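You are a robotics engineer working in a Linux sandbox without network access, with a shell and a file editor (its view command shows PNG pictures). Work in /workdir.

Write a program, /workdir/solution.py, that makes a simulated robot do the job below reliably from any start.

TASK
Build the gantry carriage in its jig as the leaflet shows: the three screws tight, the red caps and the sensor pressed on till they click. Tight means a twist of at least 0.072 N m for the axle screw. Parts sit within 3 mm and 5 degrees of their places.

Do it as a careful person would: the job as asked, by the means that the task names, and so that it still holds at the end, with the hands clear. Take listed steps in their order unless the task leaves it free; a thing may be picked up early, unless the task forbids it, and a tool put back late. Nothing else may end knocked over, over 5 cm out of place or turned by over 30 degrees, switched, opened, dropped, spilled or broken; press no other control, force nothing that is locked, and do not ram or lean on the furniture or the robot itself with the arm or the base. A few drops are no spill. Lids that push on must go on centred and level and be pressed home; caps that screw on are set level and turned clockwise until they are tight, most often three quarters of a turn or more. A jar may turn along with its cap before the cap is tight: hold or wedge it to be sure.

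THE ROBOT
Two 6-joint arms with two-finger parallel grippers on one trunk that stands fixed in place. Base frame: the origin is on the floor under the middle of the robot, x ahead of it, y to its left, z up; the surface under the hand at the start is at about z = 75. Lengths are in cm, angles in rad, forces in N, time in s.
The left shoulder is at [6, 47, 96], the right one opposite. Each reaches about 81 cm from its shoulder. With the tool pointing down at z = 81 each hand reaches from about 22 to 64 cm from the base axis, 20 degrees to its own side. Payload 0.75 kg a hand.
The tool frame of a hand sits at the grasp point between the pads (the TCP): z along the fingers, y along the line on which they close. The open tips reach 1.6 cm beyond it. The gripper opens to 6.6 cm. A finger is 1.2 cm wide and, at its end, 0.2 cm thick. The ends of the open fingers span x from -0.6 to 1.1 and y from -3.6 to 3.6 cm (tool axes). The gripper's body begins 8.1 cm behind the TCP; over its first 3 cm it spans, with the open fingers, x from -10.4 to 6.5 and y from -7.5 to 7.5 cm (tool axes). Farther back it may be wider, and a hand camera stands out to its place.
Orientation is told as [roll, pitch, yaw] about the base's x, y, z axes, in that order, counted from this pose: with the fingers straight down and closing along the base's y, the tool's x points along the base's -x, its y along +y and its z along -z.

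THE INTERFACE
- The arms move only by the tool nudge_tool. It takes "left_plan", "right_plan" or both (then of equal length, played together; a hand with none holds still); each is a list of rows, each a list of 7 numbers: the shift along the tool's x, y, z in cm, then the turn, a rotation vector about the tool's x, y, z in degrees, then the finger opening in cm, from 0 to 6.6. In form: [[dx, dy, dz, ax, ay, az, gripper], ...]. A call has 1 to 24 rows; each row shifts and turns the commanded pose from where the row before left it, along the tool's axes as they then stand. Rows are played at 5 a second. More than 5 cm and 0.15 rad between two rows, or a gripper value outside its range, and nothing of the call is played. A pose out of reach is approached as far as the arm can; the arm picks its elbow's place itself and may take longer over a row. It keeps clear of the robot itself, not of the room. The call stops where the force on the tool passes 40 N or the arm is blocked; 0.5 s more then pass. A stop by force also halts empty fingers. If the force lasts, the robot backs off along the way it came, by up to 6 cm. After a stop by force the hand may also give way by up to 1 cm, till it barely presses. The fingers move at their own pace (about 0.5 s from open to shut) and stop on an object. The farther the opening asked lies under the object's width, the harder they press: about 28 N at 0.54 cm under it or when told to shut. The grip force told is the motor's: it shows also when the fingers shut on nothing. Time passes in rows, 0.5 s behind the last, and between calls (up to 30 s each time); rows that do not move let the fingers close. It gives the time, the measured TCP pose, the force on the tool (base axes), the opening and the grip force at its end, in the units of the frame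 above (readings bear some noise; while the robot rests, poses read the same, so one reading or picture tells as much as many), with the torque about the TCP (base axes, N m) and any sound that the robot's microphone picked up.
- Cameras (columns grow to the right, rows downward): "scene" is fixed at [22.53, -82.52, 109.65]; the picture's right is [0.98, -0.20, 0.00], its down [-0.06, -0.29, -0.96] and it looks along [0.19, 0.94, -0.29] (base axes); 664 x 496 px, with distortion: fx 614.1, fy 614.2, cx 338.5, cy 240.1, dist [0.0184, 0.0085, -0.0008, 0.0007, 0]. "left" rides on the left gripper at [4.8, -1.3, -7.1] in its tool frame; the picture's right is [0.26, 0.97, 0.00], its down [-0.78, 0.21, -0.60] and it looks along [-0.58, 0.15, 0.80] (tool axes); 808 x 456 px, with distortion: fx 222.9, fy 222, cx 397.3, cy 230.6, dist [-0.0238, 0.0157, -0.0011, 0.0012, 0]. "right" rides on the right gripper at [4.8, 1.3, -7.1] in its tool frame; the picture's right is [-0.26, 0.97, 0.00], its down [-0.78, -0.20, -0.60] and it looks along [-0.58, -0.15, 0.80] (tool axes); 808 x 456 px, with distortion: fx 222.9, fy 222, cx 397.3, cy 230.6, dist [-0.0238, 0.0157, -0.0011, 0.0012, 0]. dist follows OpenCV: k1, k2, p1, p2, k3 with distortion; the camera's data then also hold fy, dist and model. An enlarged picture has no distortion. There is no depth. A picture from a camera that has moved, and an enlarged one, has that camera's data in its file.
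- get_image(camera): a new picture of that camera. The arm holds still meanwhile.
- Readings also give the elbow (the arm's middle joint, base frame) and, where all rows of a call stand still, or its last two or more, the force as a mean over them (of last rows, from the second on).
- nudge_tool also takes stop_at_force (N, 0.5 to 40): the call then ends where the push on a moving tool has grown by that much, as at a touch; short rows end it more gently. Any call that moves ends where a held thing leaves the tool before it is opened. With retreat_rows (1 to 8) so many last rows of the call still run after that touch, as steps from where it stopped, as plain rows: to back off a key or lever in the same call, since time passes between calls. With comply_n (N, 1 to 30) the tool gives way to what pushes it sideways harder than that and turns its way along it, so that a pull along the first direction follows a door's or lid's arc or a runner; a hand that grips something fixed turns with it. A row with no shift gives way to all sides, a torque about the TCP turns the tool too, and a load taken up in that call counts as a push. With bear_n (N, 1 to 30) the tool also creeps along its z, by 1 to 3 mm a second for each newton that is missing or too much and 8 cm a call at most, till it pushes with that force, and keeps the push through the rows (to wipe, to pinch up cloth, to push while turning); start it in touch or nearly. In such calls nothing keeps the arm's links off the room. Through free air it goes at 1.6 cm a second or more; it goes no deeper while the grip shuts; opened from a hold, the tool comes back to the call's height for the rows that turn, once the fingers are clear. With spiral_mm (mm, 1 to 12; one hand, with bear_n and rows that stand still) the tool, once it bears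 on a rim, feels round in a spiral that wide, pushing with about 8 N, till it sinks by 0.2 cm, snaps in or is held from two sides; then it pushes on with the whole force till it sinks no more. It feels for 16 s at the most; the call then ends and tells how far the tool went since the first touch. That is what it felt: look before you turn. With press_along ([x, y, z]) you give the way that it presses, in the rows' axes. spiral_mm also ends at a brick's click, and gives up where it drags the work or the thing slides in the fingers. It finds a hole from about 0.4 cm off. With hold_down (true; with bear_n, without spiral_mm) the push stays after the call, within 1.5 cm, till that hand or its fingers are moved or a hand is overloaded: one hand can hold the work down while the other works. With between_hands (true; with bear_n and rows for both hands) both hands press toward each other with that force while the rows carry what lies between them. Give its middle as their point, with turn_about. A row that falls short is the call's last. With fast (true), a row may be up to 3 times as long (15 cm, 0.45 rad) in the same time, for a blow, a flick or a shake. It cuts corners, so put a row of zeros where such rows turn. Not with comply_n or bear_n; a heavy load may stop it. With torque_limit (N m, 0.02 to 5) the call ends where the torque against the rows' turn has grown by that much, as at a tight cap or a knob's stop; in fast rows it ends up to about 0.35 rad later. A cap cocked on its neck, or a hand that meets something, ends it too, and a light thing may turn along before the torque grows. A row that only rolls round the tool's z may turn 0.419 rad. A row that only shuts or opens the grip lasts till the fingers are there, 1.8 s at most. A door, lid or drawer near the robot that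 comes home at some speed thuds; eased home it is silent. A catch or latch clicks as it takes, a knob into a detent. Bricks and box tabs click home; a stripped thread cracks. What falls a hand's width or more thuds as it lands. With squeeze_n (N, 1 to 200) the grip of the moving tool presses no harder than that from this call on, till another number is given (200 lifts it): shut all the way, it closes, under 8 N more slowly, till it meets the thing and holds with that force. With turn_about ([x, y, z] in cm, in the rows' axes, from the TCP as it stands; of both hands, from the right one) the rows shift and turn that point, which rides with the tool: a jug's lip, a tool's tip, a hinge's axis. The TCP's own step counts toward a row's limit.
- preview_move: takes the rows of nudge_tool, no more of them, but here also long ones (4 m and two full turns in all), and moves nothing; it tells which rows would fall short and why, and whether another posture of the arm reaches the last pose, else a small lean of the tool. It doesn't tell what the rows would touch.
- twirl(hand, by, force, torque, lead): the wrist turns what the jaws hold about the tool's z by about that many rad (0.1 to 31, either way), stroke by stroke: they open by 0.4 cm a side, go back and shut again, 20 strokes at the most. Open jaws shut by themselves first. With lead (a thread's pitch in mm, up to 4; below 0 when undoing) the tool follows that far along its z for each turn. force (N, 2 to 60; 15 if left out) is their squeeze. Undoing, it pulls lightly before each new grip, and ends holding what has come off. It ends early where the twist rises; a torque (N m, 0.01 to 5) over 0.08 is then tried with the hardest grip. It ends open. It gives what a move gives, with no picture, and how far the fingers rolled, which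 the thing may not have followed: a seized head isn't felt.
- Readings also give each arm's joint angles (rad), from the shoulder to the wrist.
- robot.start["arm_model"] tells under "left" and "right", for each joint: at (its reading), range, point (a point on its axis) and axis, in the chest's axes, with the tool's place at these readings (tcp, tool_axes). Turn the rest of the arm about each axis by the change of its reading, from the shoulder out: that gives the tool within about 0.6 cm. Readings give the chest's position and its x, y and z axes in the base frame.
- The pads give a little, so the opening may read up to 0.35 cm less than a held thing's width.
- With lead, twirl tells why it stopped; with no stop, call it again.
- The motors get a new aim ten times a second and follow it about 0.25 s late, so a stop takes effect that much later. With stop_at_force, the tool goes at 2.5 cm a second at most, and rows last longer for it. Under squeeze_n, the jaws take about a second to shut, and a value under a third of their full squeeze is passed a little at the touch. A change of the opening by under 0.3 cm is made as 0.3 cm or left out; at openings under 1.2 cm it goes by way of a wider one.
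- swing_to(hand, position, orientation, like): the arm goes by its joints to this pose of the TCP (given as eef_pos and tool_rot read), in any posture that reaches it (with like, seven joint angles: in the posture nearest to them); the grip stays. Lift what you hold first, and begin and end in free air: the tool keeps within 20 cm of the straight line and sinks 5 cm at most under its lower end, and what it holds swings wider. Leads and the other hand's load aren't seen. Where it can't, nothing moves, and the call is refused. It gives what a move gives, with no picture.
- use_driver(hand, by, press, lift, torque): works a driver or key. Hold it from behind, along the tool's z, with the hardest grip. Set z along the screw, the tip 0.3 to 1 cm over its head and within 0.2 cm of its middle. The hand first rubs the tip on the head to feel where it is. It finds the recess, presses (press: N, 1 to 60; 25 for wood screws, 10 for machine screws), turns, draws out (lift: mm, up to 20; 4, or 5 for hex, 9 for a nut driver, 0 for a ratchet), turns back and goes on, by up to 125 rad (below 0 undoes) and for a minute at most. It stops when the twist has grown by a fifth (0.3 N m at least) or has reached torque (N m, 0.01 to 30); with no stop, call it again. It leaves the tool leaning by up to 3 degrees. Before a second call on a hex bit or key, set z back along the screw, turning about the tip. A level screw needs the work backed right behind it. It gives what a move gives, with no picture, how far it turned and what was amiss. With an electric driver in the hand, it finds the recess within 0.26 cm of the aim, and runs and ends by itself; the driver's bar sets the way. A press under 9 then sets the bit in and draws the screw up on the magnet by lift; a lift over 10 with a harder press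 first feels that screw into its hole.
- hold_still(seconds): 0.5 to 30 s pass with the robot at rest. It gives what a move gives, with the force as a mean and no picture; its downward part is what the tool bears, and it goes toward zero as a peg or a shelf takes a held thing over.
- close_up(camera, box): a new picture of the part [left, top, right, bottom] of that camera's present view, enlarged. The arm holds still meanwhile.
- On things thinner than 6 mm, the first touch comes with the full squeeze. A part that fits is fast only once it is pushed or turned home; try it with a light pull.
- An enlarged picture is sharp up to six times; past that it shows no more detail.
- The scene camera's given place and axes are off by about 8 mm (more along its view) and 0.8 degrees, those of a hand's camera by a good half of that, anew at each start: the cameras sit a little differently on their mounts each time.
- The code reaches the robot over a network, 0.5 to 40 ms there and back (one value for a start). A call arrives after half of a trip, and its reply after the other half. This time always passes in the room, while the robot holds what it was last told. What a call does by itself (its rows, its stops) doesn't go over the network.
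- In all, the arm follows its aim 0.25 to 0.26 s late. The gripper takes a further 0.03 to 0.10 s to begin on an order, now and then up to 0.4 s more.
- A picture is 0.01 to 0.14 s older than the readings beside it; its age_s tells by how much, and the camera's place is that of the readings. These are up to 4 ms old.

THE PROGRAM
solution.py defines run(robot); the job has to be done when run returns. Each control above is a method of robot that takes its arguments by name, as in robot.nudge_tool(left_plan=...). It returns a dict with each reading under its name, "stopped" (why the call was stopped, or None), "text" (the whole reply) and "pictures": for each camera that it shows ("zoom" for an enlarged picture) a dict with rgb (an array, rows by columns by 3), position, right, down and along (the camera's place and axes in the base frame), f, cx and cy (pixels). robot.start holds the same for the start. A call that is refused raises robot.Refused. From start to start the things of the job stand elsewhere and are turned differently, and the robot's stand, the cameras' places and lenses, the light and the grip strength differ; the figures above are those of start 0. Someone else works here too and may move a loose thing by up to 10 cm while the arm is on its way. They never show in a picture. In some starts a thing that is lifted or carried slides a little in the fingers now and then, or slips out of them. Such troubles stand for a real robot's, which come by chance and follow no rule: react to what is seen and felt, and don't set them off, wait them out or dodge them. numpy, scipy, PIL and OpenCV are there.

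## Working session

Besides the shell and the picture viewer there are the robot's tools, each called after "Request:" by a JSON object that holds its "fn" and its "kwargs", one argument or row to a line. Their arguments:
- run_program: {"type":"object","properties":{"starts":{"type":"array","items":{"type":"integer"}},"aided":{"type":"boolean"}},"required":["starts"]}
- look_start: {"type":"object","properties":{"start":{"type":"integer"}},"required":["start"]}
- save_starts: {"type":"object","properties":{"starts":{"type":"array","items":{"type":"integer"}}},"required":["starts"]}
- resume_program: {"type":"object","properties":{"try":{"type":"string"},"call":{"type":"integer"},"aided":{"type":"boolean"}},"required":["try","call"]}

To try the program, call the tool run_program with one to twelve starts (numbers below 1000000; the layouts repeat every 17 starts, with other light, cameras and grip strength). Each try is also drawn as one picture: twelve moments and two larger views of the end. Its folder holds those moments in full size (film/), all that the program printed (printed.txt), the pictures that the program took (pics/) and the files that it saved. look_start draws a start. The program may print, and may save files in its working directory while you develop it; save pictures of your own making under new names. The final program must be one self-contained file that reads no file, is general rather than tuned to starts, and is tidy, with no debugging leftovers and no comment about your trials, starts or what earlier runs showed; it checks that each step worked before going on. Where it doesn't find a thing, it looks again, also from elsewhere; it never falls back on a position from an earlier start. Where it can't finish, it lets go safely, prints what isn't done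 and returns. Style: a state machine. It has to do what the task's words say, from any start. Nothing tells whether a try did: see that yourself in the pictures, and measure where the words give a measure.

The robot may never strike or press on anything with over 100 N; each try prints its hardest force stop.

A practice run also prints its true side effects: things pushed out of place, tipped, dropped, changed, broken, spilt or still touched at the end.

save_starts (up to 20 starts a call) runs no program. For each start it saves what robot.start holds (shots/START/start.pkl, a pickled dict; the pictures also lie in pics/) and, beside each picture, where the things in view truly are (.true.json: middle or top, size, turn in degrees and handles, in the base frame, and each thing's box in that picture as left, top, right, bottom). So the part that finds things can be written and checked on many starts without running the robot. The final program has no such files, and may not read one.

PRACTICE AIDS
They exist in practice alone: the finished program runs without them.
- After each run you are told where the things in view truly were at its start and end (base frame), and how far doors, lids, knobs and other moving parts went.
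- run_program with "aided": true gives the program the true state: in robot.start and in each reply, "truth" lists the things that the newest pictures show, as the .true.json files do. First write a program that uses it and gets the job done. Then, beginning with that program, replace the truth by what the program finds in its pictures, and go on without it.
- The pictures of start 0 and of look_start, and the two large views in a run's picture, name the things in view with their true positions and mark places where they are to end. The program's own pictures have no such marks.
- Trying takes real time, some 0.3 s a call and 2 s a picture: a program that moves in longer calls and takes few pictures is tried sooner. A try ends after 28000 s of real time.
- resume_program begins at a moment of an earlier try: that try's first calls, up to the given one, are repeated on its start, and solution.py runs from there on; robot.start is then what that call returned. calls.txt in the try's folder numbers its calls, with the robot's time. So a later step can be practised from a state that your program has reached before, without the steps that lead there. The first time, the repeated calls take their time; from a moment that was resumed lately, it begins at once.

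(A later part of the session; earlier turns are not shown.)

```bash
cd /workdir; cat dev/src/30_pictures.py dev/src/40_hand.py
```

```text
# --------------------------------------------------------------------------------------- pictures

@dataclass
class Match:
    """Where a shape was found in a picture, the share of its edges that showed, and the fit's covariance."""
    pose: np.ndarray
    score: float
    covariance: np.ndarray = None


class Picture:
    """A picture of a hand's camera, placed in the room by that hand's present calibration."""

    def __init__(self, hand, data):
        self.hand, self.joints, self.opening = hand, hand.joints, hand.opening
        self.data = data
        self.rgb = cv2.GaussianBlur(data['rgb'].astype(np.float32), (0, 0), 0.8)
        self.size = np.array(self.rgb.shape[1::-1])
        self.focal = np.array([data['f'], data.get('fy', data['f'])], float)
        self.centre = np.array([data['cx'], data['cy']], float)
        self.distortion = np.array(data.get('dist', np.zeros(5)), float)
        self.calibration = None

    @property
    def tool(self):
        if self.calibration is not self.hand.calibration:
            self.calibration = self.hand.calibration
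            self.tool_pose = self.hand.true_pose(self.joints)
        return self.tool_pose

    @property
    def camera(self):
        return self.tool @ self.hand.mount()

    def pixels(self, points):
        local = apply(invert(self.camera), points)
        x, y = np.moveaxis(local[..., :2] / np.maximum(local[..., 2:], 0.01), -1, 0)
        k1, k2, p1, p2, _ = self.distortion
        r2 = np.minimum(x * x + y * y, 6)
        gain = 1 + k1 * r2 + k2 * r2 * r2
        return np.stack([x * gain + 2 * p1 * x * y + p2 * (r2 + 2 * x * x),
                         y * gain + 2 * p2 * x * y + p1 * (r2 + 2 * y * y)], -1) * self.focal + self.centre

    def on_level(self, pixels, z):
        """Where the rays of these pixels meet the level z."""
        lens = np.array([[self.focal[0], 0, self.centre[0]], [0, self.focal[1], self.centre[1]], [0, 0, 1]])
        flat = cv2.undistortPoints(np.asarray(pixels, float).reshape(-1, 1, 2), lens, self.distortion)[:, 0]
        rays = np.c_[flat, np.ones(len(flat))] @ self.camera[:3, :3].T
        eye = origin(self.camera)
        return eye + rays * ((z - eye[2]) / np.minimum(rays[:, 2], -1e-3))[:, None]

    def contains(self, pixels, border=4):
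        return ((pixels >= border) & (pixels < self.size - border)).all(-1)

    def sample(self, image, pixels):
        return cv2.remap(image, pixels.astype(np.float32), None, cv2.INTER_LINEAR, borderMode=cv2.BORDER_REPLICATE)

    def screens(self, margin=0.15):
        """The hand's own fingers, as things that hide edges."""
        return [(fingers(self.opening), self.tool, margin)]

    def silhouette(self, things, grow=0):
        """The mask of these shapes, each given with its pose."""
        mask = np.zeros(self.rgb.shape[:2], np.uint8)
        for shape, pose, *_ in things:
            for solid in shape.solids:
                corners = self.pixels(apply(pose, solid))
                if self.contains(corners, -200).any():
                    cv2.fillConvexPoly(mask, cv2.convexHull(np.clip(corners, -2e4, 2e4).round().astype(np.int32)), 1)
        return cv2.dilate(mask, np.ones((2 * grow + 1,) * 2, np.uint8)) > 0

    @cached_property
    def tint(self):
        """Red and blue against green, as logarithms."""
        logs = np.log(self.rgb + 6)
        return logs[..., [0, 2]] - logs[..., [1]]

    @cached_property
    def strangeness(self):
        """How far each pixel is from showing the green mat: above 1 it shows something else."""
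        green = (self.tint[..., 0] < -0.25) & (abs(self.tint[..., 1] + 0.25) < 0.25)
        if green.sum() < 500:
            return np.full(green.shape, 2, np.float32)
        return np.maximum(norm(self.tint - np.median(self.tint[green], 0), axis=2) / 0.2,
                          0.3 * np.median(self.rgb[green, 1]) / (self.rgb[..., 1] + 1))

    def blobs(self, level, known):
        """The things on the mat outside the known mask, each with its outline on the bench and its colour's name."""
        mask = cv2.morphologyEx((self.strangeness > 1).astype(np.uint8), cv2.MORPH_CLOSE, np.ones((3, 3))) & ~known
        _, labels, boxes, _ = cv2.connectedComponentsWithStats(mask)
        for label, (left, top, width, height, area) in enumerate(boxes[1:], 1):
            if area >= 6 and self.contains(np.array([[left, top], [left + width, top + height]]), 2).all():
                rows, columns = np.nonzero(labels[top:top + height, left:left + width] == label)
                outline = cv2.convexHull(np.c_[columns + left, rows + top].astype(np.int32))[:, 0]
                yield self.on_level(outline, level), self.colour_name(self.rgb[rows + top, columns + left])

    def colour_name(self, colours):
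        red, green, blue = colours.mean(0)
        tests = dict(red=red > 1.4 * green, blue=blue > 1.6 * red and blue > 1.15 * green, yellow=red > 1.3 * blue,
                     black=np.percentile(colours, 75) < 0.45 * np.median(self.rgb[self.strangeness < 1, 1]), grey=True)
        return next(name for name, passed in tests.items() if passed)

    def edge_points(self, shape, pose, screens):
        """Visible edge points of a shape, with their pixels, outward normals in the picture and colours."""
        eye = origin(self.camera)
        points, along, outward, colours = shape.visible_edges(apply(invert(pose), eye), 4 / self.focal[0])
        pixels = self.pixels(apply(pose, points))
        keep = self.contains(pixels)
        for screen, where, margin in screens:
            keep[keep] = ~screen.hides(apply(invert(where), eye), apply(invert(where) @ pose, points[keep]), margin)
        along, outward = (self.pixels(apply(pose, points + 1e-3 * d)) - pixels for d in (along, outward))
        normals = along[:, ::-1] * [1, -1] / (norm(along, axis=1)[:, None] + 1e-12)
        normals *= np.sign((normals * outward).sum(1))[:, None]
        return points[keep], pixels[keep], normals[keep], colours[keep]

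    def edge_strength(self, pixels, normals, colours, reach):
        """The fitting colour step along each normal, from -reach to +reach pixels."""
        offsets = np.arange(-reach - 1, reach + 2)
        profile = self.sample(self.rgb, pixels[:, None] + offsets[:, None] * normals[:, None])
        step = (profile[:, :-2] - profile[:, 2:]) / 2
        return np.where(colours.any(1)[:, None], (step * colours[:, None]).sum(2), norm(step, axis=2) / 2)

    def nearest_edges(self, pixels, normals, colours, reach):
        """The pixel of the best edge along each normal, and how far it can be trusted."""
        strength = self.edge_strength(pixels, normals, colours, reach)
        offsets = np.arange(1 - reach, reach)
        before, at, after = strength[:, :-2], strength[:, 1:-1], strength[:, 2:]
        peaks = np.maximum(at, 0) * ((at >= before) & (at > after))
        best = np.arange(len(pixels)), (np.sqrt(peaks) * np.exp(-0.8 * (offsets / reach) ** 2)).argmax(1)
        fine = 0.5 * (before - after)[best] / np.minimum((before - 2 * at + after)[best], -1e-6)
        offset = offsets[best[1]] + np.clip(fine, -0.5, 0.5)
        return pixels + offset[:, None] * normals, np.clip((peaks[best] - 2) / 6, 0, 1)

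    def best_slide(self, pixels, normals, colours, slide):
        """The shift of all edge points together, up to so many pixels, that meets most edges."""
        reach = int(1.5 * slide) + 1
        strength = np.sqrt(np.maximum(self.edge_strength(pixels, normals, colours, reach), 0))
        strength = cv2.blur(strength.astype(np.float32), (5, 1))
        steps = np.arange(-slide, slide + 1, max(1, slide // 15))
        shifts = np.stack(np.meshgrid(steps, steps), -1).reshape(-1, 2)
        votes = strength[np.arange(len(pixels)), (shifts @ normals.T).round().astype(int) + reach].mean(1)
        return shifts[votes.argmax()], votes.max()

    def match(self, shape, guess, sigma, screens=(), pivot=None, reach=12, slide=0):
        """Fits a shape to the edges. Sigma tells how far the guess may be off, in the pivot's frame."""
        pivot = guess if pivot is None else pivot
        inside, prior = invert(pivot) @ guess, np.diag(sigma ** -2.0)
        twist, pose = np.zeros(6), guess

        def step(points, normals, misses, weights):
            local = apply(from_twist(twist) @ inside, points)
            moves = [np.cross(axis, local - twist[3:]) for axis in np.eye(3)] + [0 * local + axis for axis in np.eye(3)]
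            pixels = self.pixels(apply(pivot, local + 1e-4 * np.array([0 * local] + moves)))
            slopes = 1e4 * ((pixels[1:] - pixels[0]) * normals).sum(2)
            covariance = invert((slopes * weights) @ slopes.T + prior)
            return covariance @ (slopes @ (weights * misses) - prior @ twist), covariance

        for span in [0] * bool(slide) + [max(round(reach * k), 3) for k in (1, 1, 0.67, 0.5, 0.33, 0, 0)]:
            points, pixels, normals, colours = self.edge_points(shape, pose, screens)
            if len(points) < 10:
                return Match(guess, 0.0)
            if span:
                targets, trust = self.nearest_edges(pixels, normals, colours, span)
            else:
                targets, trust = pixels + self.best_slide(pixels, normals, colours, slide)[0], 1
            for width in (1.2 * span, 0.8 * span, 0.55 * span) if span else (None,):
                misses = ((targets - self.pixels(apply(pose, points))) * normals).sum(1)
                weights = 0.15 if width is None else np.maximum(1 - (misses / width) ** 2, 0) ** 2 * (3 / width) ** 2
                change, covariance = step(points, normals, misses, trust * weights * min(1, 60 / len(points)))
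                twist = twist + change
                pose = pivot @ from_twist(twist) @ inside
        tolerance = 1 + 0.01 * self.focal[0] / norm(origin(pose) - origin(self.camera))
        return Match(pose, float(((abs(misses) < tolerance) & (trust > 0.2)).mean()), covariance)

    def best_match(self, shape, guesses, sigma, **options):
        return max((self.match(shape, guess, sigma, **options) for guess in guesses), key=lambda match: match.score)

    def match_screw(self, guesses, screens=()):
        """Fits a screw that lies on the mat. It mirrors the mat, save where it throws the view upward."""
        middle = self.pixels(apply(guesses[0], SCREW.middle))
        scale = 25 * norm(origin(guesses[0]) - origin(self.camera)) / self.focal[0]  # window pixels per pixel
        window = middle + (np.stack(np.meshgrid(np.arange(100), np.arange(100)), -1) - 50) / scale
        shown = 1 - self.sample(self.silhouette(screens, 3).astype(np.float32), window)
        seen = cv2.GaussianBlur(self.sample(np.clip(self.strangeness - 0.5, 0, 1), window), (0, 0), 1.2) * shown
        normals = np.cross(SCREW_FACETS[:, 2] - SCREW_FACETS[:, 0], SCREW_FACETS[:, 3] - SCREW_FACETS[:, 1])
        normals /= norm(normals, axis=1)[:, None]
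        recess = SCREW_FACETS[:, :, 2].min(1) > 1.6

        def difference(pose):
            view = SCREW.middle - apply(invert(pose), origin(self.camera))
            facing = normals @ view / norm(view)
            rising = (view / norm(view) - 2 * facing[:, None] * normals) @ pose[2, :3]
            shade = np.where(recess, 1, np.clip(0.5 + 2 * rising, 0, 1))
            corners = (16 * (100 + 2 * scale * (self.pixels(apply(pose, SCREW_FACETS)) - middle))).astype(np.int32)
            drawn = np.zeros((200, 200), np.float32)
            for k in np.flatnonzero(facing < 0)[::1 if view[2] < 0 else -1]:
                cv2.fillConvexPoly(drawn, corners[k], float(shade[k]), cv2.LINE_8, 4)
            drawn = cv2.GaussianBlur(drawn, (0, 0), 2.4)[::2, ::2] * shown
            return ((drawn - seen) ** 2).sum() / ((drawn ** 2).sum() + (seen ** 2).sum() + 1e-6)

        def moved(guess, move):
            pivot = shift(apply(guess, SCREW.middle))
            return pivot @ shift([move[0], move[1], 0]) @ turn(2, move[2]) @ invert(pivot) @ guess

        matches = []
        for guess in sorted(guesses, key=difference)[:3]:
            fit = minimize(lambda move: difference(moved(guess, move)), np.zeros(3), method='Nelder-Mead',
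                           options=dict(initial_simplex=0.2 * np.eye(4, 3), xatol=0.005, fatol=0.001))
            matches.append(Match(moved(guess, fit.x), 1 - 1.5 * fit.fun))
        return max(matches, key=lambda match: match.score)


# ------------------------------------------------------------------------------------------ hands

class Friction:
    """Learns where each joint comes to rest beside its aim: a drift, a sag and a dead band that grows with load."""
    SCATTER = 1e-3 * np.array([2.5, 3, 4.5, 3, 4, 4])

    def __init__(self):
        self.state = 1e-3 * np.array([np.zeros(6), [0, 2.4, 2.5, 5, 6, 0], [4.5, 1, 3.5, 2, 3, 5],
                                      [0, 1.7, 1.7, 0, 0, 0]]).T
        self.variance = np.tile(1e-6 * np.diag([6, 0.4, 3, 0.15]), (6, 1, 1))

    @staticmethod
    def causes(load, direction):
        return np.c_[np.ones(6), load, -direction, -direction * abs(load)]

    def offset(self, load, direction):
        return (self.state * self.causes(load, direction)).sum(1)

    def learn(self, load, direction, miss, travel):
        self.variance[:, 0, 0] += 2e-7 + 1e-5 * min(travel, 1)
        for j, causes in enumerate(self.causes(load, direction)):
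            if direction[j]:
                gain = self.variance[j] @ causes / (causes @ self.variance[j] @ causes + self.SCATTER[j] ** 2)
                self.state[j] += gain * np.clip(miss[j], -0.008, 0.008)
                self.variance[j] -= np.outer(gain, causes @ self.variance[j])


class Hand:
    """One arm with its gripper and camera. Its poses are true ones: the readings, corrected by a calibration."""
    OPEN = 6.6
    COMPLIANCE = 1 / np.array([80, 205, 270, 60, 70, 30])  # rad per N m
    # Joint offsets, sag of the joints per N m of load, and the twist of the camera on its mount.
    CALIBRATION_SPREAD = np.r_[np.full(6, deg(2.0)), [1e-5, 2e-3, 2e-3, 4e-3, 4e-3, 1e-5], spread(0.5, 0.4)]

    def __init__(self, robot, name):
        self.robot, self.name = robot, name
        self.side = 1 if name == 'left' else -1
        self.arm = Linkage(self.side)
        self.calibration = np.zeros(18)
        self.friction = Friction()
        self.lens = robot.start['pictures'][name]
        self.nominal_mount = from_twist(np.r_[Rotation.from_matrix(
            [[0.2557 * self.side, -0.7755, -0.5772], [0.9667, 0.2051 * self.side, 0.1527 * self.side],
             [0.0, -0.5971, 0.8022]]).as_rotvec(), 4.8, -1.28 * self.side, -7.15])
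        self.grip, self.aim, self.sounds = self.OPEN, None, []
        self.read(robot.start)

    def read(self, reply):
        pose = shift(reply[self.name + '_eef_pos'])
        pose[:3, :3] = Rotation.from_euler('xyz', reply[self.name + '_tool_rot']).as_matrix()
        self.joints = self.arm.solve(pose @ pointing(0))
        self.opening = reply[self.name + '_width']
        self.force = np.array(reply.get(self.name + '_mean force', reply[self.name + '_contact_force']))
        self.twist = -np.dot(reply[self.name + '_ft_torque'], (pose @ pointing(0))[:3, 2])
        self.reply = reply

    def correction(self, joints, calibration=None):
        calibration = self.calibration if calibration is None else calibration
        return calibration[:6] + calibration[6:12] * self.arm.load(joints)

    def true_pose(self, joints):
        return self.arm.pose(joints + self.correction(joints))

    def mount(self, calibration=None):
        return self.nominal_mount @ from_twist((self.calibration if calibration is None else calibration)[12:])

    @property
    def posture(self):
        return self.joints + self.correction(self.joints)

    @property
    def pose(self):
        return self.arm.pose(self.posture)

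    def anchor(self, rise=0.0):
        """Gives the arm an absolute aim at its present place, so that later rows start from a known pose."""
        pose = lifted(self.arm.pose(self.resting_aim()), rise)
        self.aim = self.arm.solve(pose)
        angles = Rotation.from_matrix((pose @ pointing(0))[:3, :3]).as_euler('xyz')
        self.read(self.robot.swing_to(hand=self.name, position=origin(pose).tolist(), orientation=angles.tolist(),
                                      like=np.insert(self.aim, 2, 0).tolist()))

    def play(self, aims, stride=4.0, **options):
        """Sends the arm through these joint aims."""
        passed = [self.aim]
        for aim in aims:
            steps = self.arm.steps(np.linspace(passed[-1], aim, 21))
            count = 1 + int(20 * max(norm(steps[:, :3], axis=1).max() / 0.14, norm(steps[:, 3:], axis=1).max() / stride))
            passed += list(np.linspace(passed[-1], aim, count + 1)[1:])
        rows = [[*step[3:].tolist(), *np.degrees(step[:3]).tolist(), float(self.grip)]
                for step in self.arm.steps(np.array(passed))]
        for first in range(0, len(rows), 24):
            self.read(self.robot.nudge_tool(**{self.name + '_plan': rows[first:first + 24]}, **options))
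            if self.reply['stopped'] or 'out of reach' in self.reply['text']:
                reason = self.reply['stopped'] or 'it fell short'
                self.anchor(0.5)
                raise Trouble(f'the {self.name} arm was stopped: {reason}')
        self.aim = passed[-1]

    def follow(self, postures, push=None, stride=3.5):
        """Goes through true postures, leading each joint by its friction. In touch, give the downward push."""
        aims, first, last, direction = [], self.joints, self.joints, np.zeros(6)
        for posture in postures:
            joints = posture - self.correction(posture - self.correction(posture))
            moves = abs(joints - last) > 2e-4
            direction = np.where(moves, np.sign(joints - last), direction)
            load = self.arm.load(joints)
            pushing = -(push or 0) * self.arm.jacobian(joints, origin(self.arm.pose(joints)))[5] / 100
            lead = self.COMPLIANCE * pushing - self.friction.offset(load, direction)
            if not aims and abs(joints - last).max() > 0.03:
                aims.append(last + lead)
            aims.append(joints + lead)
            last = np.where(moves, joints, last)
        self.play(aims, stride)
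        if push is None:
            self.friction.learn(load, direction, self.joints - joints, norm(joints - first))

    def miss(self, goal, point):
        """The turn and the shift, in base axes, that take a point of the tool to where the goal pose has it."""
        pose = self.pose
        return np.r_[to_twist(goal @ invert(pose))[:3], apply(goal, point) - apply(pose, point)]

    def posture_near(self, goal, point):
        """A posture close to a nearby goal that leaves the sticky big joints alone where the wrist can do."""
        posture, tolerance = self.posture, spread(1.0, (0.04, 0.04, 0.1))
        slopes = self.arm.jacobian(posture, apply(self.pose, point)) / tolerance[:, None]
        wanted = self.miss(goal, point) / tolerance
        options = []
        for big in itertools.product((False, True), repeat=3):
            used = np.array(big + (True,) * 3)
            change = np.zeros(6)
            change[used] = np.linalg.lstsq(slopes[:, used], wanted, rcond=None)[0]
            options.append((((slopes @ change - wanted) ** 2).sum() + np.dot(big, (0.3, 0.6, 0.4)), posture + change))
        return min(options, key=lambda option: option[0])[1]

    def step_towards(self, goal, point=TIP, push=None):
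        self.follow([self.posture_near(goal, point)], push)
        print('      step', 10 * self.miss(goal, point)[3:], np.degrees(self.miss(goal, point)[:3]), push, self.force)  # DEV

    def wobble_towards(self, goal, point, radius, rows=12):
        """Goes to a nearby goal with the wrist circling, which lets a part find its way. Tells how far short it stays."""
        postures = np.linspace(self.posture, self.posture_near(goal, point), rows + 1)[1:]
        phases = np.arange(rows - 1) * 2 * np.pi / 5
        postures[:-1, 3:5] += np.c_[np.cos(phases) / np.sin(self.joints[4]), np.sin(phases)] * radius / self.arm.HAND
        self.follow(postures, push=0)
        print('      wobble', 10 * self.miss(goal, point)[3:], np.degrees(self.miss(goal, point)[:3]), self.force)  # DEV
        return -self.miss(goal, point)[5]

    def settle(self, goal, point=TIP, across=0.04, height=0.1, tries=6, push=None):
        """Brings a point of the tool to where the goal pose has it, within these tolerances if it can."""
        for _ in range(tries):
            if (abs(self.miss(goal, point)) < spread(1.2, (across, across, height))).all():
                return
            self.step_towards(goal, point, push)

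    def rise(self, height):
        """Goes straight up, as far as the arm allows."""
        postures = self.arm.solve(lifted(self.pose, np.linspace(0, height, 5)[1:]))
        self.follow(postures[np.isfinite(postures).all(1)], push=0)

    def resting_aim(self):
        """The middle of each joint's dead band, where it does not creep."""
        return self.joints - self.friction.offset(self.arm.load(self.joints), np.zeros(6))

    def rest(self):
        self.play([self.resting_aim()])

    def bearing_aim(self, push):
        """The aim with which the tool pushes down so hard from where it is."""
        torque = -self.arm.jacobian(self.joints, origin(self.arm.pose(self.joints)))[5] / 100
        direction = np.where(abs(torque) > 0.1, np.sign(torque), 0)
        return self.joints + self.COMPLIANCE * push * torque - self.friction.offset(self.arm.load(self.joints), direction)

    def spin(self, angle):
        """Rolls the tool about its own axis; tells whether it got all the way."""
        count = 1 + int(abs(angle) / 0.41)
        rows = count * [[0, 0, 0, 0, 0, np.degrees(angle) / count, self.grip]]
        self.read(self.robot.nudge_tool(**{self.name + '_plan': rows}))
        self.aim = self.aim + np.eye(6)[5] * self.arm.sign * angle
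        if stopped := self.reply['stopped']:
            self.anchor()
        return not stopped

    def set_fingers(self, opening, **options):
        self.grip = opening
        self.play([self.aim], **options)

    def look(self):
        return Picture(self, self.robot.get_image(camera=self.name)['pictures'][self.name])

    def zoom(self, points):
        """An enlarged picture that holds these points."""
        wide = Picture(self, self.lens)
        pixels = np.clip(wide.pixels(np.reshape(points, (-1, 3))), 0, wide.size)
        half = wide.size * np.clip((np.ptp(pixels, axis=0) / wide.size).max() / 2, 1 / 12, 1 / 2)
        middle = np.clip((pixels.min(0) + pixels.max(0)) / 2, half, wide.size - half)
        box = np.r_[middle - half, middle + half].round().astype(int).tolist()
        return Picture(self, self.robot.close_up(camera=self.name, box=box)['pictures']['zoom'])
```

```bash
cd /workdir; cat dev/src/50_calibration.py dev/src/60_bench.py dev/src/65_room.py dev/src/70_plan.py
```

```text
# ------------------------------------------------------------------------------------ calibration

def spot_jig(picture, level):
    """The jig's match in a picture that shows the whole of its purple plate, or None."""
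    red, green, blue = np.moveaxis(picture.rgb + 4, 2, 0)
    purple = cv2.morphologyEx(((blue > 1.35 * green) & (red > 1.1 * green)).astype(np.uint8), cv2.MORPH_CLOSE, np.ones((5, 5)))
    for outline in sorted(cv2.findContours(purple, cv2.RETR_EXTERNAL, cv2.CHAIN_APPROX_NONE)[0], key=len)[::-1][:6]:
        centre, size, angle = cv2.minAreaRect(picture.on_level(outline[:, 0], level + BASE_TOP)[:, :2].astype(np.float32))
        if abs(np.sort(size) - (11, 13)).max() < 2:
            guesses = shift([*centre, level]) @ turn(2, deg(angle + np.arange(4) * 90))
            match = picture.best_match(JIG, guesses, spread(4, 1.5), screens=picture.screens(), reach=10)
            if match.score > 0.7:
                return match
    return None


class Calibration:
    """Finds the joint offsets, the sag and the camera mounts that make all sightings of the jig agree."""
    READING_NOISE = spread(0.1, 0.05)

    def __init__(self, hands):
        self.hands, self.sightings = hands, []
        self.jig = self.first_jig = None

    def add(self, picture, match, of_jig=True):
        """Notes a match of the jig, or else of the hand's own fingers."""
        covariance = match.covariance + np.diag((self.READING_NOISE * (1 if of_jig else 0.3)) ** 2)
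        self.sightings.append((picture.hand, picture.joints, picture.hand.arm.load(picture.joints), of_jig,
                               invert(match.pose) @ picture.camera, invert(np.linalg.cholesky(covariance))))
        if of_jig and self.jig is None:
            self.jig = self.first_jig = shift([*origin(match.pose)[:2], BENCH_TOP]) @ turn(2, heading(match.pose[:3, 0]))

    def count(self, hand, of_jig):
        return sum(sighting[0] is hand and sighting[3] == of_jig for sighting in self.sightings)

    def solve(self):
        groups = [[np.array(column) for column in zip(*(s[1:] for s in self.sightings if s[0] is hand))]
                  for hand in self.hands]
        scale = np.r_[Hand.CALIBRATION_SPREAD, Hand.CALIBRATION_SPREAD, spread((0.05, 0.05, 10), (10, 10, 0.15))]

        def misfits(unknowns):
            *calibrations, move = np.split(unknowns * scale, [18, 36])
            result = [unknowns]
            for hand, calibration, group in zip(self.hands, calibrations, groups):
                if group:
                    joints, loads, of_jig, cameras, weights = group
                    tools = hand.arm.pose(joints + calibration[:6] + calibration[6:12] * loads)
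                    things = np.where(of_jig[:, None, None], self.first_jig @ from_twist(move), tools)
                    errors = to_twist(cameras @ invert(tools @ hand.mount(calibration)) @ things)
                    result.append((weights @ errors[..., None]).ravel())
            return np.concatenate(result)

        start = np.r_[self.hands[0].calibration, self.hands[1].calibration, np.zeros(6)] / scale
        fit = least_squares(misfits, start, loss='soft_l1', f_scale=2.5)
        self.hands[0].calibration, self.hands[1].calibration, move = np.split(fit.x * scale, [18, 36])
        self.jig = self.first_jig @ shift(move[3:]) @ turn(2, move[2])
        return fit.fun[len(scale):]


# ------------------------------------------------------------------------------------------ bench

class Carving:
    """Finds what else stands on the bench. A cell is free if the mat shows through it, or two unlike backgrounds do."""
    CORNER, COUNT = np.array([18.0, -62.0]), (66, 124, 23)
    MAT, PALE, WOOD, OTHER = 1, 2, 4, 8

    def __init__(self, level):
        self.cells = np.moveaxis(np.indices(self.COUNT), 0, -1) + np.r_[self.CORNER + 0.5, level + 0.3]
        self.shown = np.zeros(self.COUNT, np.uint8)
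        self.views = np.zeros(self.COUNT, int)
        self.explained = np.zeros(self.COUNT[:2], bool)

    def add(self, picture):
        red, blue = np.moveaxis(picture.tint, 2, 0)
        bright = picture.rgb[..., 1] > 95
        state = np.where(picture.silhouette(picture.screens(), 20), 0, self.OTHER).astype(np.uint8)
        for code, mask, size in ((self.PALE, bright & (np.hypot(red, blue) < 0.15) & (state > 0), 5),
                                 (self.WOOD, bright & (abs(red - 0.25) < 0.17) & (abs(blue + 0.45) < 0.2), 5),
                                 (self.MAT, picture.strangeness < 1, 3)):
            state[cv2.erode(mask.astype(np.uint8), np.ones((size, size))) > 0] = code
        undecided = self.shown & self.MAT == 0
        pixels = picture.pixels(self.cells[undecided])
        ahead = apply(invert(picture.camera), self.cells[undecided])[:, 2] > 3
        columns, rows = np.clip(pixels.round(), 0, picture.size - 1).astype(int).T
        seen = state[rows, columns] * (picture.contains(pixels) & ahead)
        self.shown[undecided] |= seen
        self.views[undecided] += seen > 0

    def explain(self, shape, pose):
        """Leaves out the place of a thing whose shape is known."""
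        planes = ConvexHull(apply(pose, shape.points)[:, :2]).equations
        self.explained |= (self.cells[:, :, 0, :2] @ planes[:, :2].T + planes[:, 2]).max(2) < 1.3

    def heights(self):
        bare = self.shown[:, :, 0] & self.MAT > 0
        outline = cv2.convexHull(np.argwhere(bare)[:, ::-1].astype(np.int32))
        on_mat = cv2.erode(cv2.fillConvexPoly(np.zeros(bare.shape, np.uint8), outline, 1), np.ones((3, 3)))
        standing = np.maximum.accumulate(on_mat > 0, 0) & ~bare & ~self.explained & (self.views[:, :, 0] >= 2)
        unlike = self.shown & (self.PALE | self.WOOD) == self.PALE | self.WOOD
        solid = (self.shown & self.MAT == 0) & ~unlike & (self.views >= 2)
        heights = np.full(bare.shape, 2.0)
        for layer in range(2, self.COUNT[2]):
            heights[solid[:, :, layer] & (layer - heights < np.where(heights > 5, 7, 2))] = layer + 1
        standing = ndimage.binary_opening(standing, np.ones((2, 2)))
        rows = np.indices(bare.shape)[0]
        behind_front = rows - np.maximum.accumulate(rows * ~standing, 0)
        wooden = ndimage.binary_dilation(standing & (self.shown[:, :, 0] & self.WOOD > 0), iterations=2)
        return standing * np.where(wooden, heights, np.minimum(heights, 1.5 + 1.5 * behind_front))  # the leaflet leans back


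class Bench:
    """What is known of the bench: the jig, the parts and the room that other things take up."""

    def __init__(self, jig):
        self.jig, self.level = jig, origin(jig)[2]
        self.parts = []
        self.carving = Carving(self.level)
        self.carving.explain(JIG, jig)

    def loose(self, kind=None):
        return [part for part in self.parts if not part.fitted and kind in (None, part.kind)]

    def things(self, without=None):
        return [(JIG, self.jig)] + [(part.kind.shape, part.pose) for part in self.parts if part is not without]

    def screens(self, picture, without=None):
        """The things that may hide the edges of another."""
        return picture.screens() + [(shape, pose, 0.03) for shape, pose in self.things(without) if shape is not without]

    def scan(self, hand, held=None):
        """Takes a picture, forgets the parts that are gone and identifies the new ones."""
        picture = hand.look()
        eye = origin(picture.camera)
        self.carving.add(picture)
        for part in self.loose():
            around = picture.pixels(part.middle + oblong(1.2, 1.2, 0))
            if part is not held and picture.contains(around).all() and self.in_plain_view(eye, part.middle):
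                (left, top), (right, bottom) = around.min(0).astype(int), around.max(0).astype(int) + 1
                if picture.strangeness[top:bottom, left:right].max() < 1:
                    self.parts.remove(part)
        for outline, colour in picture.blobs(self.level + 0.5, picture.silhouette(self.things(), 2)):
            centre, size, angle = cv2.minAreaRect(outline[:, :2].astype(np.float32))
            place = np.r_[centre, self.level]
            known = (norm((origin(self.jig) - place)[:2]) < 8 or
                     any(norm((part.middle - place)[:2]) < part.kind.radius + 0.2 for part in self.parts))
            kinds = [kind for kind in KINDS if kind.colour == colour and min(size) > kind.radius - 1
                     and 0.5 * kind.radius < max(size) < 2.6 * kind.radius + 2]
            if kinds and not known and self.in_plain_view(eye, place):
                self.identify(hand, kinds, place, deg(angle))
        return picture

    @staticmethod
    def in_plain_view(eye, point):
        return norm(eye - point) < 46 and angle_between(eye - point, UP) < deg(52)

    def identify(self, hand, kinds, place, yaw):
        """Tries these kinds of part on an enlarged picture of a place."""
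        picture = hand.zoom(place + lathe([(kinds[-1].radius + 1, z) for z in (0, 2)]))
        for kind in kinds:
            match = self.locate(picture, kind, kind.guesses(place, yaw), 1.0)
            found = Part(kind, match.pose)
            if match.score > 0.62:
                self.parts = [part for part in self.parts if part.fitted or norm(part.middle - found.middle) > 0.9]
                self.parts.append(found)
                self.carving.explain(kind.shape, match.pose)
                return

    def locate(self, picture, kind, guesses, doubt):
        """The best match of a part that lies on the bench, within so many cm of one of the guesses."""
        if kind is SCREW:
            return self.locate_screw(picture, guesses)
        pivot = shift(apply(guesses[0], kind.middle))
        pixels = picture.focal[0] / norm(origin(pivot) - origin(picture.camera))
        sigma = spread((0.1, 0.1, 0.1 if kind.folds == ROUND else 15), (doubt, doubt, 0.15))
        return picture.best_match(kind.shape, guesses, sigma, screens=picture.screens(), pivot=pivot,
                                  reach=int(np.clip(0.1 * kind.radius * pixels, 4, 20)), slide=int(doubt * pixels))

    def locate_screw(self, picture, guesses):
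        """Finds a screw by its shading. From close by, its edges then tell how far away it is."""
        screens = [screen for screen in self.screens(picture) if screen[0] is not SCREW_SHAPE]
        match = picture.match_screw(guesses, screens)
        sight = apply(match.pose, SCREW.middle) - origin(picture.camera)
        if norm(sight) < 18:
            exact = picture.best_match(SCREW_SHAPE, shift(np.outer((0, -0.03, 0.03), sight)) @ match.pose,
                                       spread((0.1, 0.1, 5), (0.4, 0.4, 0.25)), screens=picture.screens(0.08),
                                       pivot=shift(apply(match.pose, SCREW.middle)), reach=8)
            print('    edges %.2f' % exact.score, 10 * (origin(exact.pose) - origin(match.pose)))  # DEV
            if exact.score > 0.6:
                return Match(exact.pose, max(match.score, exact.score))
        return match


# ------------------------------------------------------------------------------------------- room

def cloud(points, beside, below):
    """Points with the room that each needs sideways and underneath."""
    return np.c_[points, np.full((len(points), 2), (beside, below))]


def lattice(*spans):
    return np.array(list(itertools.product(*(np.linspace(a, b, 2 + int((b - a) / 2.6)) for a, b in spans))))


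def gripper_cloud(hand, opening):
    """The surface of a hand's fingers, body and camera in its tool frame."""
    layers = []
    for depth in (0, 0.3, 0.7, 1.2, 1.8, 2.5, 3.3, 4.2, 5.2, 6.3, 7.5, 8.7):
        corners = finger_section(depth, opening)
        corners[1::2, 1] += np.interp(depth, (1.5, 3.5), (0, 0.5))
        finger = np.vstack([corners, (corners[:2] + corners[2:]) / 2])
        layers.append(cloud(np.vstack([finger, finger * [1, -1, 1]]), min(0.12 + 0.1 * depth, 0.7),
                            min(0.15 * depth - 0.05, 0.7)))
    camera = apply(hand.nominal_mount, lattice((-2.8, 2.8), (-2.1, 2.1), (-2.4, 0)))
    body = np.vstack([lattice((-3.5, 3), (-7.5, 7.5), (-10.6, -8.1)), lattice((-10.4, 6.5), (-2.5, 2.5), (-10.6, -8.1))])
    return np.vstack(layers + [cloud(camera, 0.6, 0.8), cloud(body, 0.7, 0.9), cloud(np.outer((-15, -20), UP), 5, 5)])


class Relief:
    """The room between the things: for every height, the distance to the nearest thing that stands higher."""
    CORNER, CELL = np.array([-4.0, -62.0]), 0.25
    FAR_SIDE = 34  # beyond this the other arm is parked

    def __init__(self, bench, without=None):
        self.level = bench.level
        x, y = np.meshgrid(np.arange(self.CORNER[0], Carving.CORNER[0]), np.arange(-61.5, 62), indexing='ij')
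        robot = np.where((abs(abs(y) - 47) < 12) & (x < 14), 22.0, 10.5)
        heights = np.kron(np.vstack([robot, bench.carving.heights()]), np.ones((4, 4)))
        solids = [apply(pose, solid) for shape, pose in bench.things(without) for solid in shape.solids]
        known = np.zeros_like(heights)
        for solid in sorted(solids, key=lambda solid: solid[:, 2].max()):
            corners = 16 * ((solid[:, :2] - self.CORNER) / self.CELL - 0.5)
            cv2.fillConvexPoly(known, cv2.convexHull(corners[:, ::-1].round().astype(np.int32)),
                               round(solid[:, 2].max() - self.level, 1), cv2.LINE_8, 4)
        heights = np.maximum(heights, known)
        self.heights = np.unique(heights)
        self.distances = np.array([np.zeros(heights.shape, np.float32)] + [
            cv2.distanceTransform((heights <= height).astype(np.uint8), cv2.DIST_L2, 5) for height in self.heights])

    def distance(self, points):
        i, j = (np.clip((points[..., k] - self.CORNER[k]) / self.CELL, 0, self.distances.shape[k + 1] - 1).astype(int)
                for k in (0, 1))
        return self.CELL * self.distances[np.searchsorted(self.heights, points[..., 2] - self.level), i, j]

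    def room(self, hand, postures, surface, slack=0.0):
        """How much farther the hand and its forearm could go sideways in each posture; below 0 they may touch."""
        _, _, elbow, wrist, _, _, tool = hand.arm.frames(postures)
        forearm = np.stack([(1 - k) * origin(wrist) + k * origin(elbow) for k in (0.2, 0.4, 0.6)], -2)
        points = np.concatenate([apply(tool, surface[:, :3]), forearm], -2)
        beside, below = np.vstack([surface[:, 3:], np.full((3, 2), 5.0)]).T[:, None] + np.reshape(slack, (-1, 1))
        points[..., 2] -= below
        return (np.minimum(self.distance(points), self.FAR_SIDE + hand.side * points[..., 1]) - beside).min(-1)

    def route(self, hand, target, surface):
        """A short and low way to a posture that keeps clear of everything, and the stride to take it with."""
        ends = np.array([hand.posture, target])
        least = min(0, *self.room(hand, ends, surface)) - 0.13

        def corners(postures):
            return apply(hand.arm.pose(postures), np.array([TIP, [-10, 0, -8]]))

        def free(starts, stops, count):
            path = np.linspace(starts, stops, count + 2)[1:-1].reshape(-1, 6)
            from_ends = norm(corners(path)[:, None] - corners(ends), axis=3).max(2).min(1)
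            room = self.room(hand, path, surface, np.clip(0.3 * from_ends - 0.5, 0, slack))
            return (room.reshape(count, -1) >= least).all(0)

        sideways = np.vstack([np.zeros(3), circle(7, 0, corners=8), circle(16, 0, corners=8)])
        offsets = (sideways + np.outer((0, 2.5, 5, 9, 14, 20, 26), UP)[:, None]).reshape(-1, 3)
        for slack, stride in ((1.6, 3.5), (0.5, 1.2)):
            exits = [np.clip(hand.arm.solve(shift(offsets) @ hand.arm.pose(end)), hand.arm.LOWEST, hand.arm.HIGHEST)
                     for end in ends]
            exits = [near[np.isfinite(near).all(1)] for near in exits]
            first, second = (near[free(end, near, 16)] for end, near in zip(ends, exits))
            ways = np.stack(np.broadcast_arrays(ends[0], first[:, None], second, ends[1]), 2).reshape(-1, 4, 6)
            ways = ways[norm(np.diff(corners(ways)[:, :, 0], axis=1), axis=2).sum(1).argsort()]
            for batch in np.split(ways, range(20, len(ways), 200)):
                for count in (1, 4, 12):
                    batch = batch[free(batch[:, 1], batch[:, 2], count)]
                for way in batch:
                    if free(way[1], way[2], 80):
                        return way[1:], stride
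        raise Trouble(f'the {hand.name} hand has no free way')


# --------------------------------------------------------------------------------------- planning

GAP = 0.9  # how much wider than a part the fingers open
HOVER = 3.0
RELAY_COST = 6.0


@dataclass
class Move:
    """One carrying of a part: by which hand and grasp, from which pose to which."""
    hand: Hand
    part: Part
    grasp: Grasp
    source: np.ndarray
    target: np.ndarray
    final: bool
    cost: float


def grasp_costs(hand, relief, kind, pose, rise, precise=False):
    """What speaks against holding a part at this pose, for each of its symmetries and grasps."""
    tools = pose @ kind.symmetries[:, None] @ np.array([grasp.pose for grasp in kind.grasps])
    costs = np.full(tools.shape[:2], np.inf)
    widths = np.array([grasp.width for grasp in kind.grasps])
    for width in np.unique(widths):
        chosen = (widths == width) & (abs(tools[..., 2, 1]) < 0.52) & (tools[..., 2, 2] < -0.57)
        tool = tools[chosen]
        postures = hand.arm.solve(tool)
        cost = np.maximum(hand.arm.strain(postures), hand.arm.strain(hand.arm.solve(lifted(tool, rise))))
        cost += 0.4 * (angle_between(tool[:, :3, 2], -UP) / deg(30)) ** 2 + 30 * tool[:, 2, 1] ** 2
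        cost += np.clip(norm((origin(tool) - hand.arm.shoulder)[:, :2], axis=1) / 15 - 3.3, 0, None) ** 2
        sight = apply(tool, TIP) - origin(tool @ hand.nominal_mount)
        cost += (0.8 if precise else 0.2) * (angle_between(sight, -UP) / deg(30)) ** 2
        reached = np.isfinite(cost)
        if reached.any():
            room = relief.room(hand, postures[reached], gripper_cloud(hand, width + GAP))
            cost[reached] += np.where(room < 0, np.inf, 3 * np.clip(1 - room / 1.1, 0, 1) ** 2)
        costs[chosen] = np.where(reached, cost, np.inf)
    return costs + [grasp.cost for grasp in kind.grasps]


def free_places(relief, kind, count=10):
    """Places on the bench, well apart, where there is room to set a part down."""
    places = lattice((26, 56), (-36, 36), (relief.level + 0.2,) * 2)[::2]
    merit = np.minimum(relief.distance(places) - kind.radius, 5) - 0.02 * abs(places[:, 1])
    merit[relief.distance(places) < kind.radius + 1.5] = -np.inf
    for _ in range(count):
        if np.isfinite(merit.max()):
            place = places[merit.argmax()]
            merit[norm(places - place, axis=1) < 7] = -np.inf
            yield place - 0.2 * UP


def plan_move(hands, relief, part, seat, lead_in, relays):
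    """The first move of the cheapest way to bring a part to its seat, if allowed by way of other places."""
    kind = part.kind

    def costs_at(pose, rise=HOVER, precise=False):
        return np.array([grasp_costs(hand, relief, kind, pose, rise, precise) for hand in hands])

    poses, costs, rest = [seat], [costs_at(seat, lead_in + 1.5, True)], np.zeros(1)
    if relays:
        for place, tip in itertools.product(free_places(relief, kind), kind.rests):
            for yaw in np.arange(0, 360, 30) if tip else np.arange(0, 360 / kind.folds, 20):
                poses.append(kind.lying(place, deg(yaw), tip))
                costs.append(costs_at(poses[-1]))
        rest = np.r_[0, np.full(len(poses) - 1, np.inf)]
    least = np.array(costs).min(2)
    for _ in range(2 * relays):
        onward = (least + rest[:, None, None]).min(0)
        rest[1:] = RELAY_COST + (least[1:] + onward).min((1, 2))
    picking = costs_at(lifted(part.pose, relief.level - apply(part.pose, kind.shape.points)[:, 2].min()))
    totals = picking.min(1) + least + rest[:, None, None]
    node, h, g = np.unravel_index(totals.argmin(), totals.shape)
    return Move(hands[h], part, kind.grasps[g], part.pose @ kind.symmetries[picking[h, :, g].argmin()],
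                poses[node] @ kind.symmetries[costs[node][h, :, g].argmin()], node == 0, totals.min())
```

```bash
cd /workdir; cat dev/src/75_wrench.py dev/src/80_survey.py dev/src/85_steps.py
```

```text
# --------------------------------------------------------------------------------- turning screws

TIGHT = 0.072  # N m
THREAD_PITCH, SCREW_TRAVEL, HEAD_HEIGHT = 0.08, 0.5, 0.5


class Wrench:
    """A hand that stands over a screw and turns it by rolling its wrist. Heights count from the top of the plate."""
    OPENING, ROLL_STEP = 1.6, 0.1
    AXIS = np.array([0.15, 0.0, TIP[2]])  # where the screw's axis passes between the fingertips

    def __init__(self, hands, relief, hole):
        """Takes the most upright stance over the hole that leaves room for long strokes."""
        stances = []
        for hand, lean in itertools.product(hands, deg(np.arange(0, 25, 1.5))):
            if lean < deg(getattr(Wrench, 'least', 0)): continue  # DEV
            tool = moved_to(pointing(heading(hole - hand.arm.shoulder), lean), hole + 0.15 * UP) @ shift(-TIP[2] * UP)
            postures = np.tile(hand.arm.solve(tool), (55, 1))
            postures[:, 5] = hand.arm.sign * self.ROLL_STEP * np.arange(-27, 28)
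            strain = hand.arm.strain(postures[27])
            if np.isfinite(strain + hand.arm.strain(hand.arm.solve(lifted(tool, 3.0)))):
                runs, count = ndimage.label(relief.room(hand, postures, gripper_cloud(hand, self.OPENING), -0.1) > -0.3)
                stances += [(strain + 25 * lean + 60 / run.sum(), hand, postures[run])
                            for run in (runs == k for k in range(1, count + 1)) if run.sum() > 9]
        if not stances:
            raise Trouble('no hand has room to turn the screw')
        _, self.hand, postures = min(stances, key=lambda stance: stance[0])
        self.attitudes = moved_to(self.hand.arm.pose(postures), np.zeros(3))
        self.hole, self.drags = hole, []

    def tool(self, attitude, height, point=AXIS):
        return moved_to(attitude, self.hole + height * UP) @ shift(-point)

    def overlook(self, height=3.0):
        return self.tool(self.attitudes[len(self.attitudes) // 2], height)

    def wind_back(self, tool):
        """Rolls the free hand to where a stroke begins, and notes what its wrist's own friction takes."""
        angle = self.hand.arm.sign * (self.hand.arm.solve(tool)[5] - self.hand.posture[5])
        self.hand.spin(angle)
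        if abs(angle) > 0.2:
            self.drags.append(np.sign(angle) * self.hand.twist)

    def longest_stroke(self, gap, most):
        """The first attitude, the angle and the height with which the fingertips hold the head and miss the plate."""
        lowest = apply(self.attitudes, fingers(0.8, 0.02).points - self.AXIS)[..., 2].min(1)
        highest = 0.4 * abs(self.attitudes[:, 2, 1])
        for count in range(min(len(lowest), 2 + int(most / self.ROLL_STEP)), 0, -1):
            low, high = (np.lib.stride_tricks.sliding_window_view(edge, count) for edge in (lowest, highest))
            spans = high.max(1) - low.min(1) + 1e-4 * abs(np.arange(len(low)) - len(low) / 2)
            if spans.min() < gap + 0.2 or count <= 8:
                first = spans.argmin()
                return self.attitudes[first], self.ROLL_STEP * (count - 1), max(gap - 0.15, 0.1) - low[first].min()

    def pinch_stroke(self, gap):
        """Turns the head, which is still so far from its seat, between the fingertips. Returns the angle."""
        hand = self.hand
        attitude, angle, height = self.longest_stroke(gap, 2 + 2 * np.pi * gap / THREAD_PITCH)
        tool = self.tool(attitude, height)
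        hand.grip = self.OPENING
        self.wind_back(tool)
        hand.settle(lifted(tool, max(-hand.miss(tool, self.AXIS)[5] - 0.5, 0)), self.AXIS, 0.25, 1.0, tries=2, push=0)
        hand.settle(tool, self.AXIS, across=0.15, height=0.08, push=0)
        hand.set_fingers(0.0)
        print('    pinch gap %.2f h %.2f' % (gap, height), 10 * hand.miss(tool, self.AXIS)[3:], hand.opening, '%.1f' % angle)  # DEV
        held = 0.6 < hand.opening < 1.0
        if held:
            hand.play([hand.bearing_aim(1.5)])
            held = hand.spin(angle)
        print('      twist %.2f' % hand.twist, 10 * hand.miss(tool, self.AXIS)[3:])  # DEV
        hand.grip = self.OPENING
        hand.rest()
        if not held:
            hand.rise(1.0)
        return angle * held

    def bearing_stroke(self, push):
        """Bears on the seated head with the shut fingertips and turns them until they slip. Returns the twist."""
        hand, angles = self.hand, np.linspace(0.4, -0.4, 7)
        attitude = min(self.attitudes[4:-4], key=lambda attitude: abs(attitude[2, 0]))
        point = np.array([0.3, -np.clip(3 * attitude[2, 1], -0.13, 0.13), TIP[2]])
        tools = self.tool(turn(2, angles) @ attitude, HEAD_HEIGHT, point)
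        hand.rise(max(hand.miss(tools[0], point)[5] + 0.6, 0.1))
        hand.grip = 0.0
        self.wind_back(tools[0])
        hand.settle(lifted(tools[0], 0.25), point, across=0.07, height=0.12)
        hand.step_towards(lifted(tools[0], -0.05), point, push=3)
        hand.follow(hand.arm.solve(tools[[0, *range(len(tools))]]), push)
        twist, miss = hand.twist - np.mean(self.drags), hand.miss(tools[-1], point)[3:]
        print('    bearing', push, 'twist %.3f drag %.3f' % (twist, np.mean(self.drags)), 10 * miss, hand.force)  # DEV
        hand.follow([hand.posture], push=0)
        hand.rise(0.6)
        on_head = abs(miss[2]) < 0.3 and norm(miss[:2]) < 0.6
        return twist if on_head else 0.0


# ----------------------------------------------------------------------------------------- survey

SURVEY_HEIGHT = BENCH_TOP + 26
WORK_MIDDLE = np.array([42.0, 0.0, BENCH_TOP])
# A view is given by the swing of the lean away from the arm's line, that lean and the hand's spin, in degrees.
JIG_VIEWS = ((0, 20, 0), (30, 25, -70), (-30, 25, 70), (0, 35, 150))
BENCH_VIEWS = (((34, 38), (0, 0, 0)), ((58, 38), (0, 20, 0)), ((40, 26), (0, 10, 60)), ((30, 10), (0, 15, 0)),
               ((46, 6), (0, 20, 0)), ((58, 8), (0, 30, 0)), ((56, 22), (0, 30, -60)))


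def overlooking(hand, point, height, view):
    """A posture at this height of the tool, with the point in the camera's free view."""
    swing, lean, spin = deg(view)
    attitude = pointing(heading(point - hand.arm.shoulder) + hand.side * swing, lean) @ turn(2, hand.side * spin)
    sight, eye = apply(attitude, [-0.12, 0, 1]), origin(attitude @ hand.mount())
    return hand.arm.solve(moved_to(attitude, point - eye - sight * (point[2] - height - eye[2]) / sight[2]))


def parked(hand):
    return hand.arm.solve(shift([29, 45 * hand.side, SURVEY_HEIGHT + 2]) @ pointing(0))


def glide(hand, posture):
    """Goes to a posture above everything on the bench and comes to rest; tells whether it is in reach."""
    if not np.isfinite(hand.arm.strain(posture)):
        return False
    hand.follow([posture])
    hand.rest()
    return True


def sight_fingers(hand, calibration):
    hand.set_fingers(4.0)
    picture = hand.zoom(apply(hand.pose, fingers(4.0, 2.5).points))
    match = picture.best_match(fingers(hand.opening), picture.tool @ shift(np.outer((-0.8, -0.4, 0, 0.4, 0.8), UP)),
                               spread(0.7, 0.4), slide=70, reach=20)
    if match.score > 0.85:
        calibration.add(picture, match, of_jig=False)


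def calibrate(hands):
    """Calibrates both hands and returns the jig's pose."""
    calibration = Calibration(hands)
    for hand in hands:
        hand.anchor(max(SURVEY_HEIGHT + 1 - origin(hand.pose)[2], 0))
        glide(hand, parked(hand))
    for hand in hands:
        for place, view in BENCH_VIEWS:
            sight_fingers(hand, calibration)
            if calibration.count(hand, of_jig=False):
                break
            glide(hand, overlooking(hand, np.r_[place[0], place[1] * hand.side, BENCH_TOP], SURVEY_HEIGHT, view))
        hand.grip = 0.0
        for attempt, view in enumerate(2 * JIG_VIEWS):
            middle = WORK_MIDDLE + [0, 4 * attempt * hand.side, 0] if calibration.jig is None else origin(calibration.jig)
            if glide(hand, overlooking(hand, middle, SURVEY_HEIGHT, view)):
                picture = hand.look() if calibration.jig is None else hand.zoom(middle + lathe([(13, 0), (13, 4)]))
                if match := spot_jig(picture, BENCH_TOP):
                    calibration.add(picture, match)
            if calibration.count(hand, of_jig=True) >= len(JIG_VIEWS):
                break
        glide(hand, parked(hand))
        if calibration.count(hand, of_jig=True) < 2 or not calibration.count(hand, of_jig=False):
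            raise Trouble(f'the {hand.name} hand could not be calibrated on the jig')
    calibration.solve()
    return calibration


def survey(hands, bench, offset=(0, 0)):
    for hand in hands:
        hand.grip = 0.0
        for place, view in BENCH_VIEWS:
            point = np.r_[np.add(place, offset) * (1, hand.side), bench.level]
            if glide(hand, overlooking(hand, point, SURVEY_HEIGHT, view)):
                bench.scan(hand)
        glide(hand, parked(hand))


# ---------------------------------------------------------------------------------------- leaflet

@dataclass
class Step:
    """A part to be put on the jig or on the plate, or a screw that is to be turned in there."""
    name: str
    kind: Kind
    place: np.ndarray
    lead_in: float = 0.0  # how far above its place the part engages
    on_plate: bool = False
    gap: float = None  # how far from its seat a screw is to be left; 0 for tight


def leaflet():
    posts = list(zip(('rear left', 'rear right', 'front'), POSTS))
    pins = list(zip(('left', 'right'), PINS))
    spacers = (ROUND_SPACER, ROUND_SPACER, HEX_SPACER)
    for layer, kinds, z in (('lower ', spacers, 1.4), ('', (WHEEL,) * 3, 2.4), ('upper ', spacers, 3.5)):
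        for (name, post), kind in zip(posts, kinds):
            yield Step(f'{layer}{kind.name} on the {name} post', kind, shift([*post, z]) @ turn(2, deg(30)), POST_TOP - z)
    yield Step(PLATE.name, PLATE, shift(POST_TOP * UP))
    # The screws are only started at first, so that the plate can still settle on the next.
    for name, post in posts:
        yield Step(f'{SCREW.name} in the {name} post', SCREW, shift([*post, 0]), PLATE_TOP, True)
        yield Step(f'starting the {name} screw', SCREW, shift([*post, 0]), on_plate=True, gap=0.35)
    for name, post in posts[::-1]:
        yield Step(f'tightening the {name} screw', SCREW, shift([*post, 0]), on_plate=True, gap=0.0)
    for name, pin in pins:
        yield Step(f'{IDLER.name} on the {name} pin', IDLER, shift([*pin, PIN_FOOT]), PIN_TOP - PIN_FOOT, True)
    yield Step(SENSOR.name, SENSOR, shift([*STUD, PLATE_TOP]), STUD_TOP - PLATE_TOP, True)
    for name, pin in pins:
        yield Step(f'{CAP.name} on the {name} pin', CAP, shift([*pin, 2.2]), PIN_TOP - 2.2, True)
```

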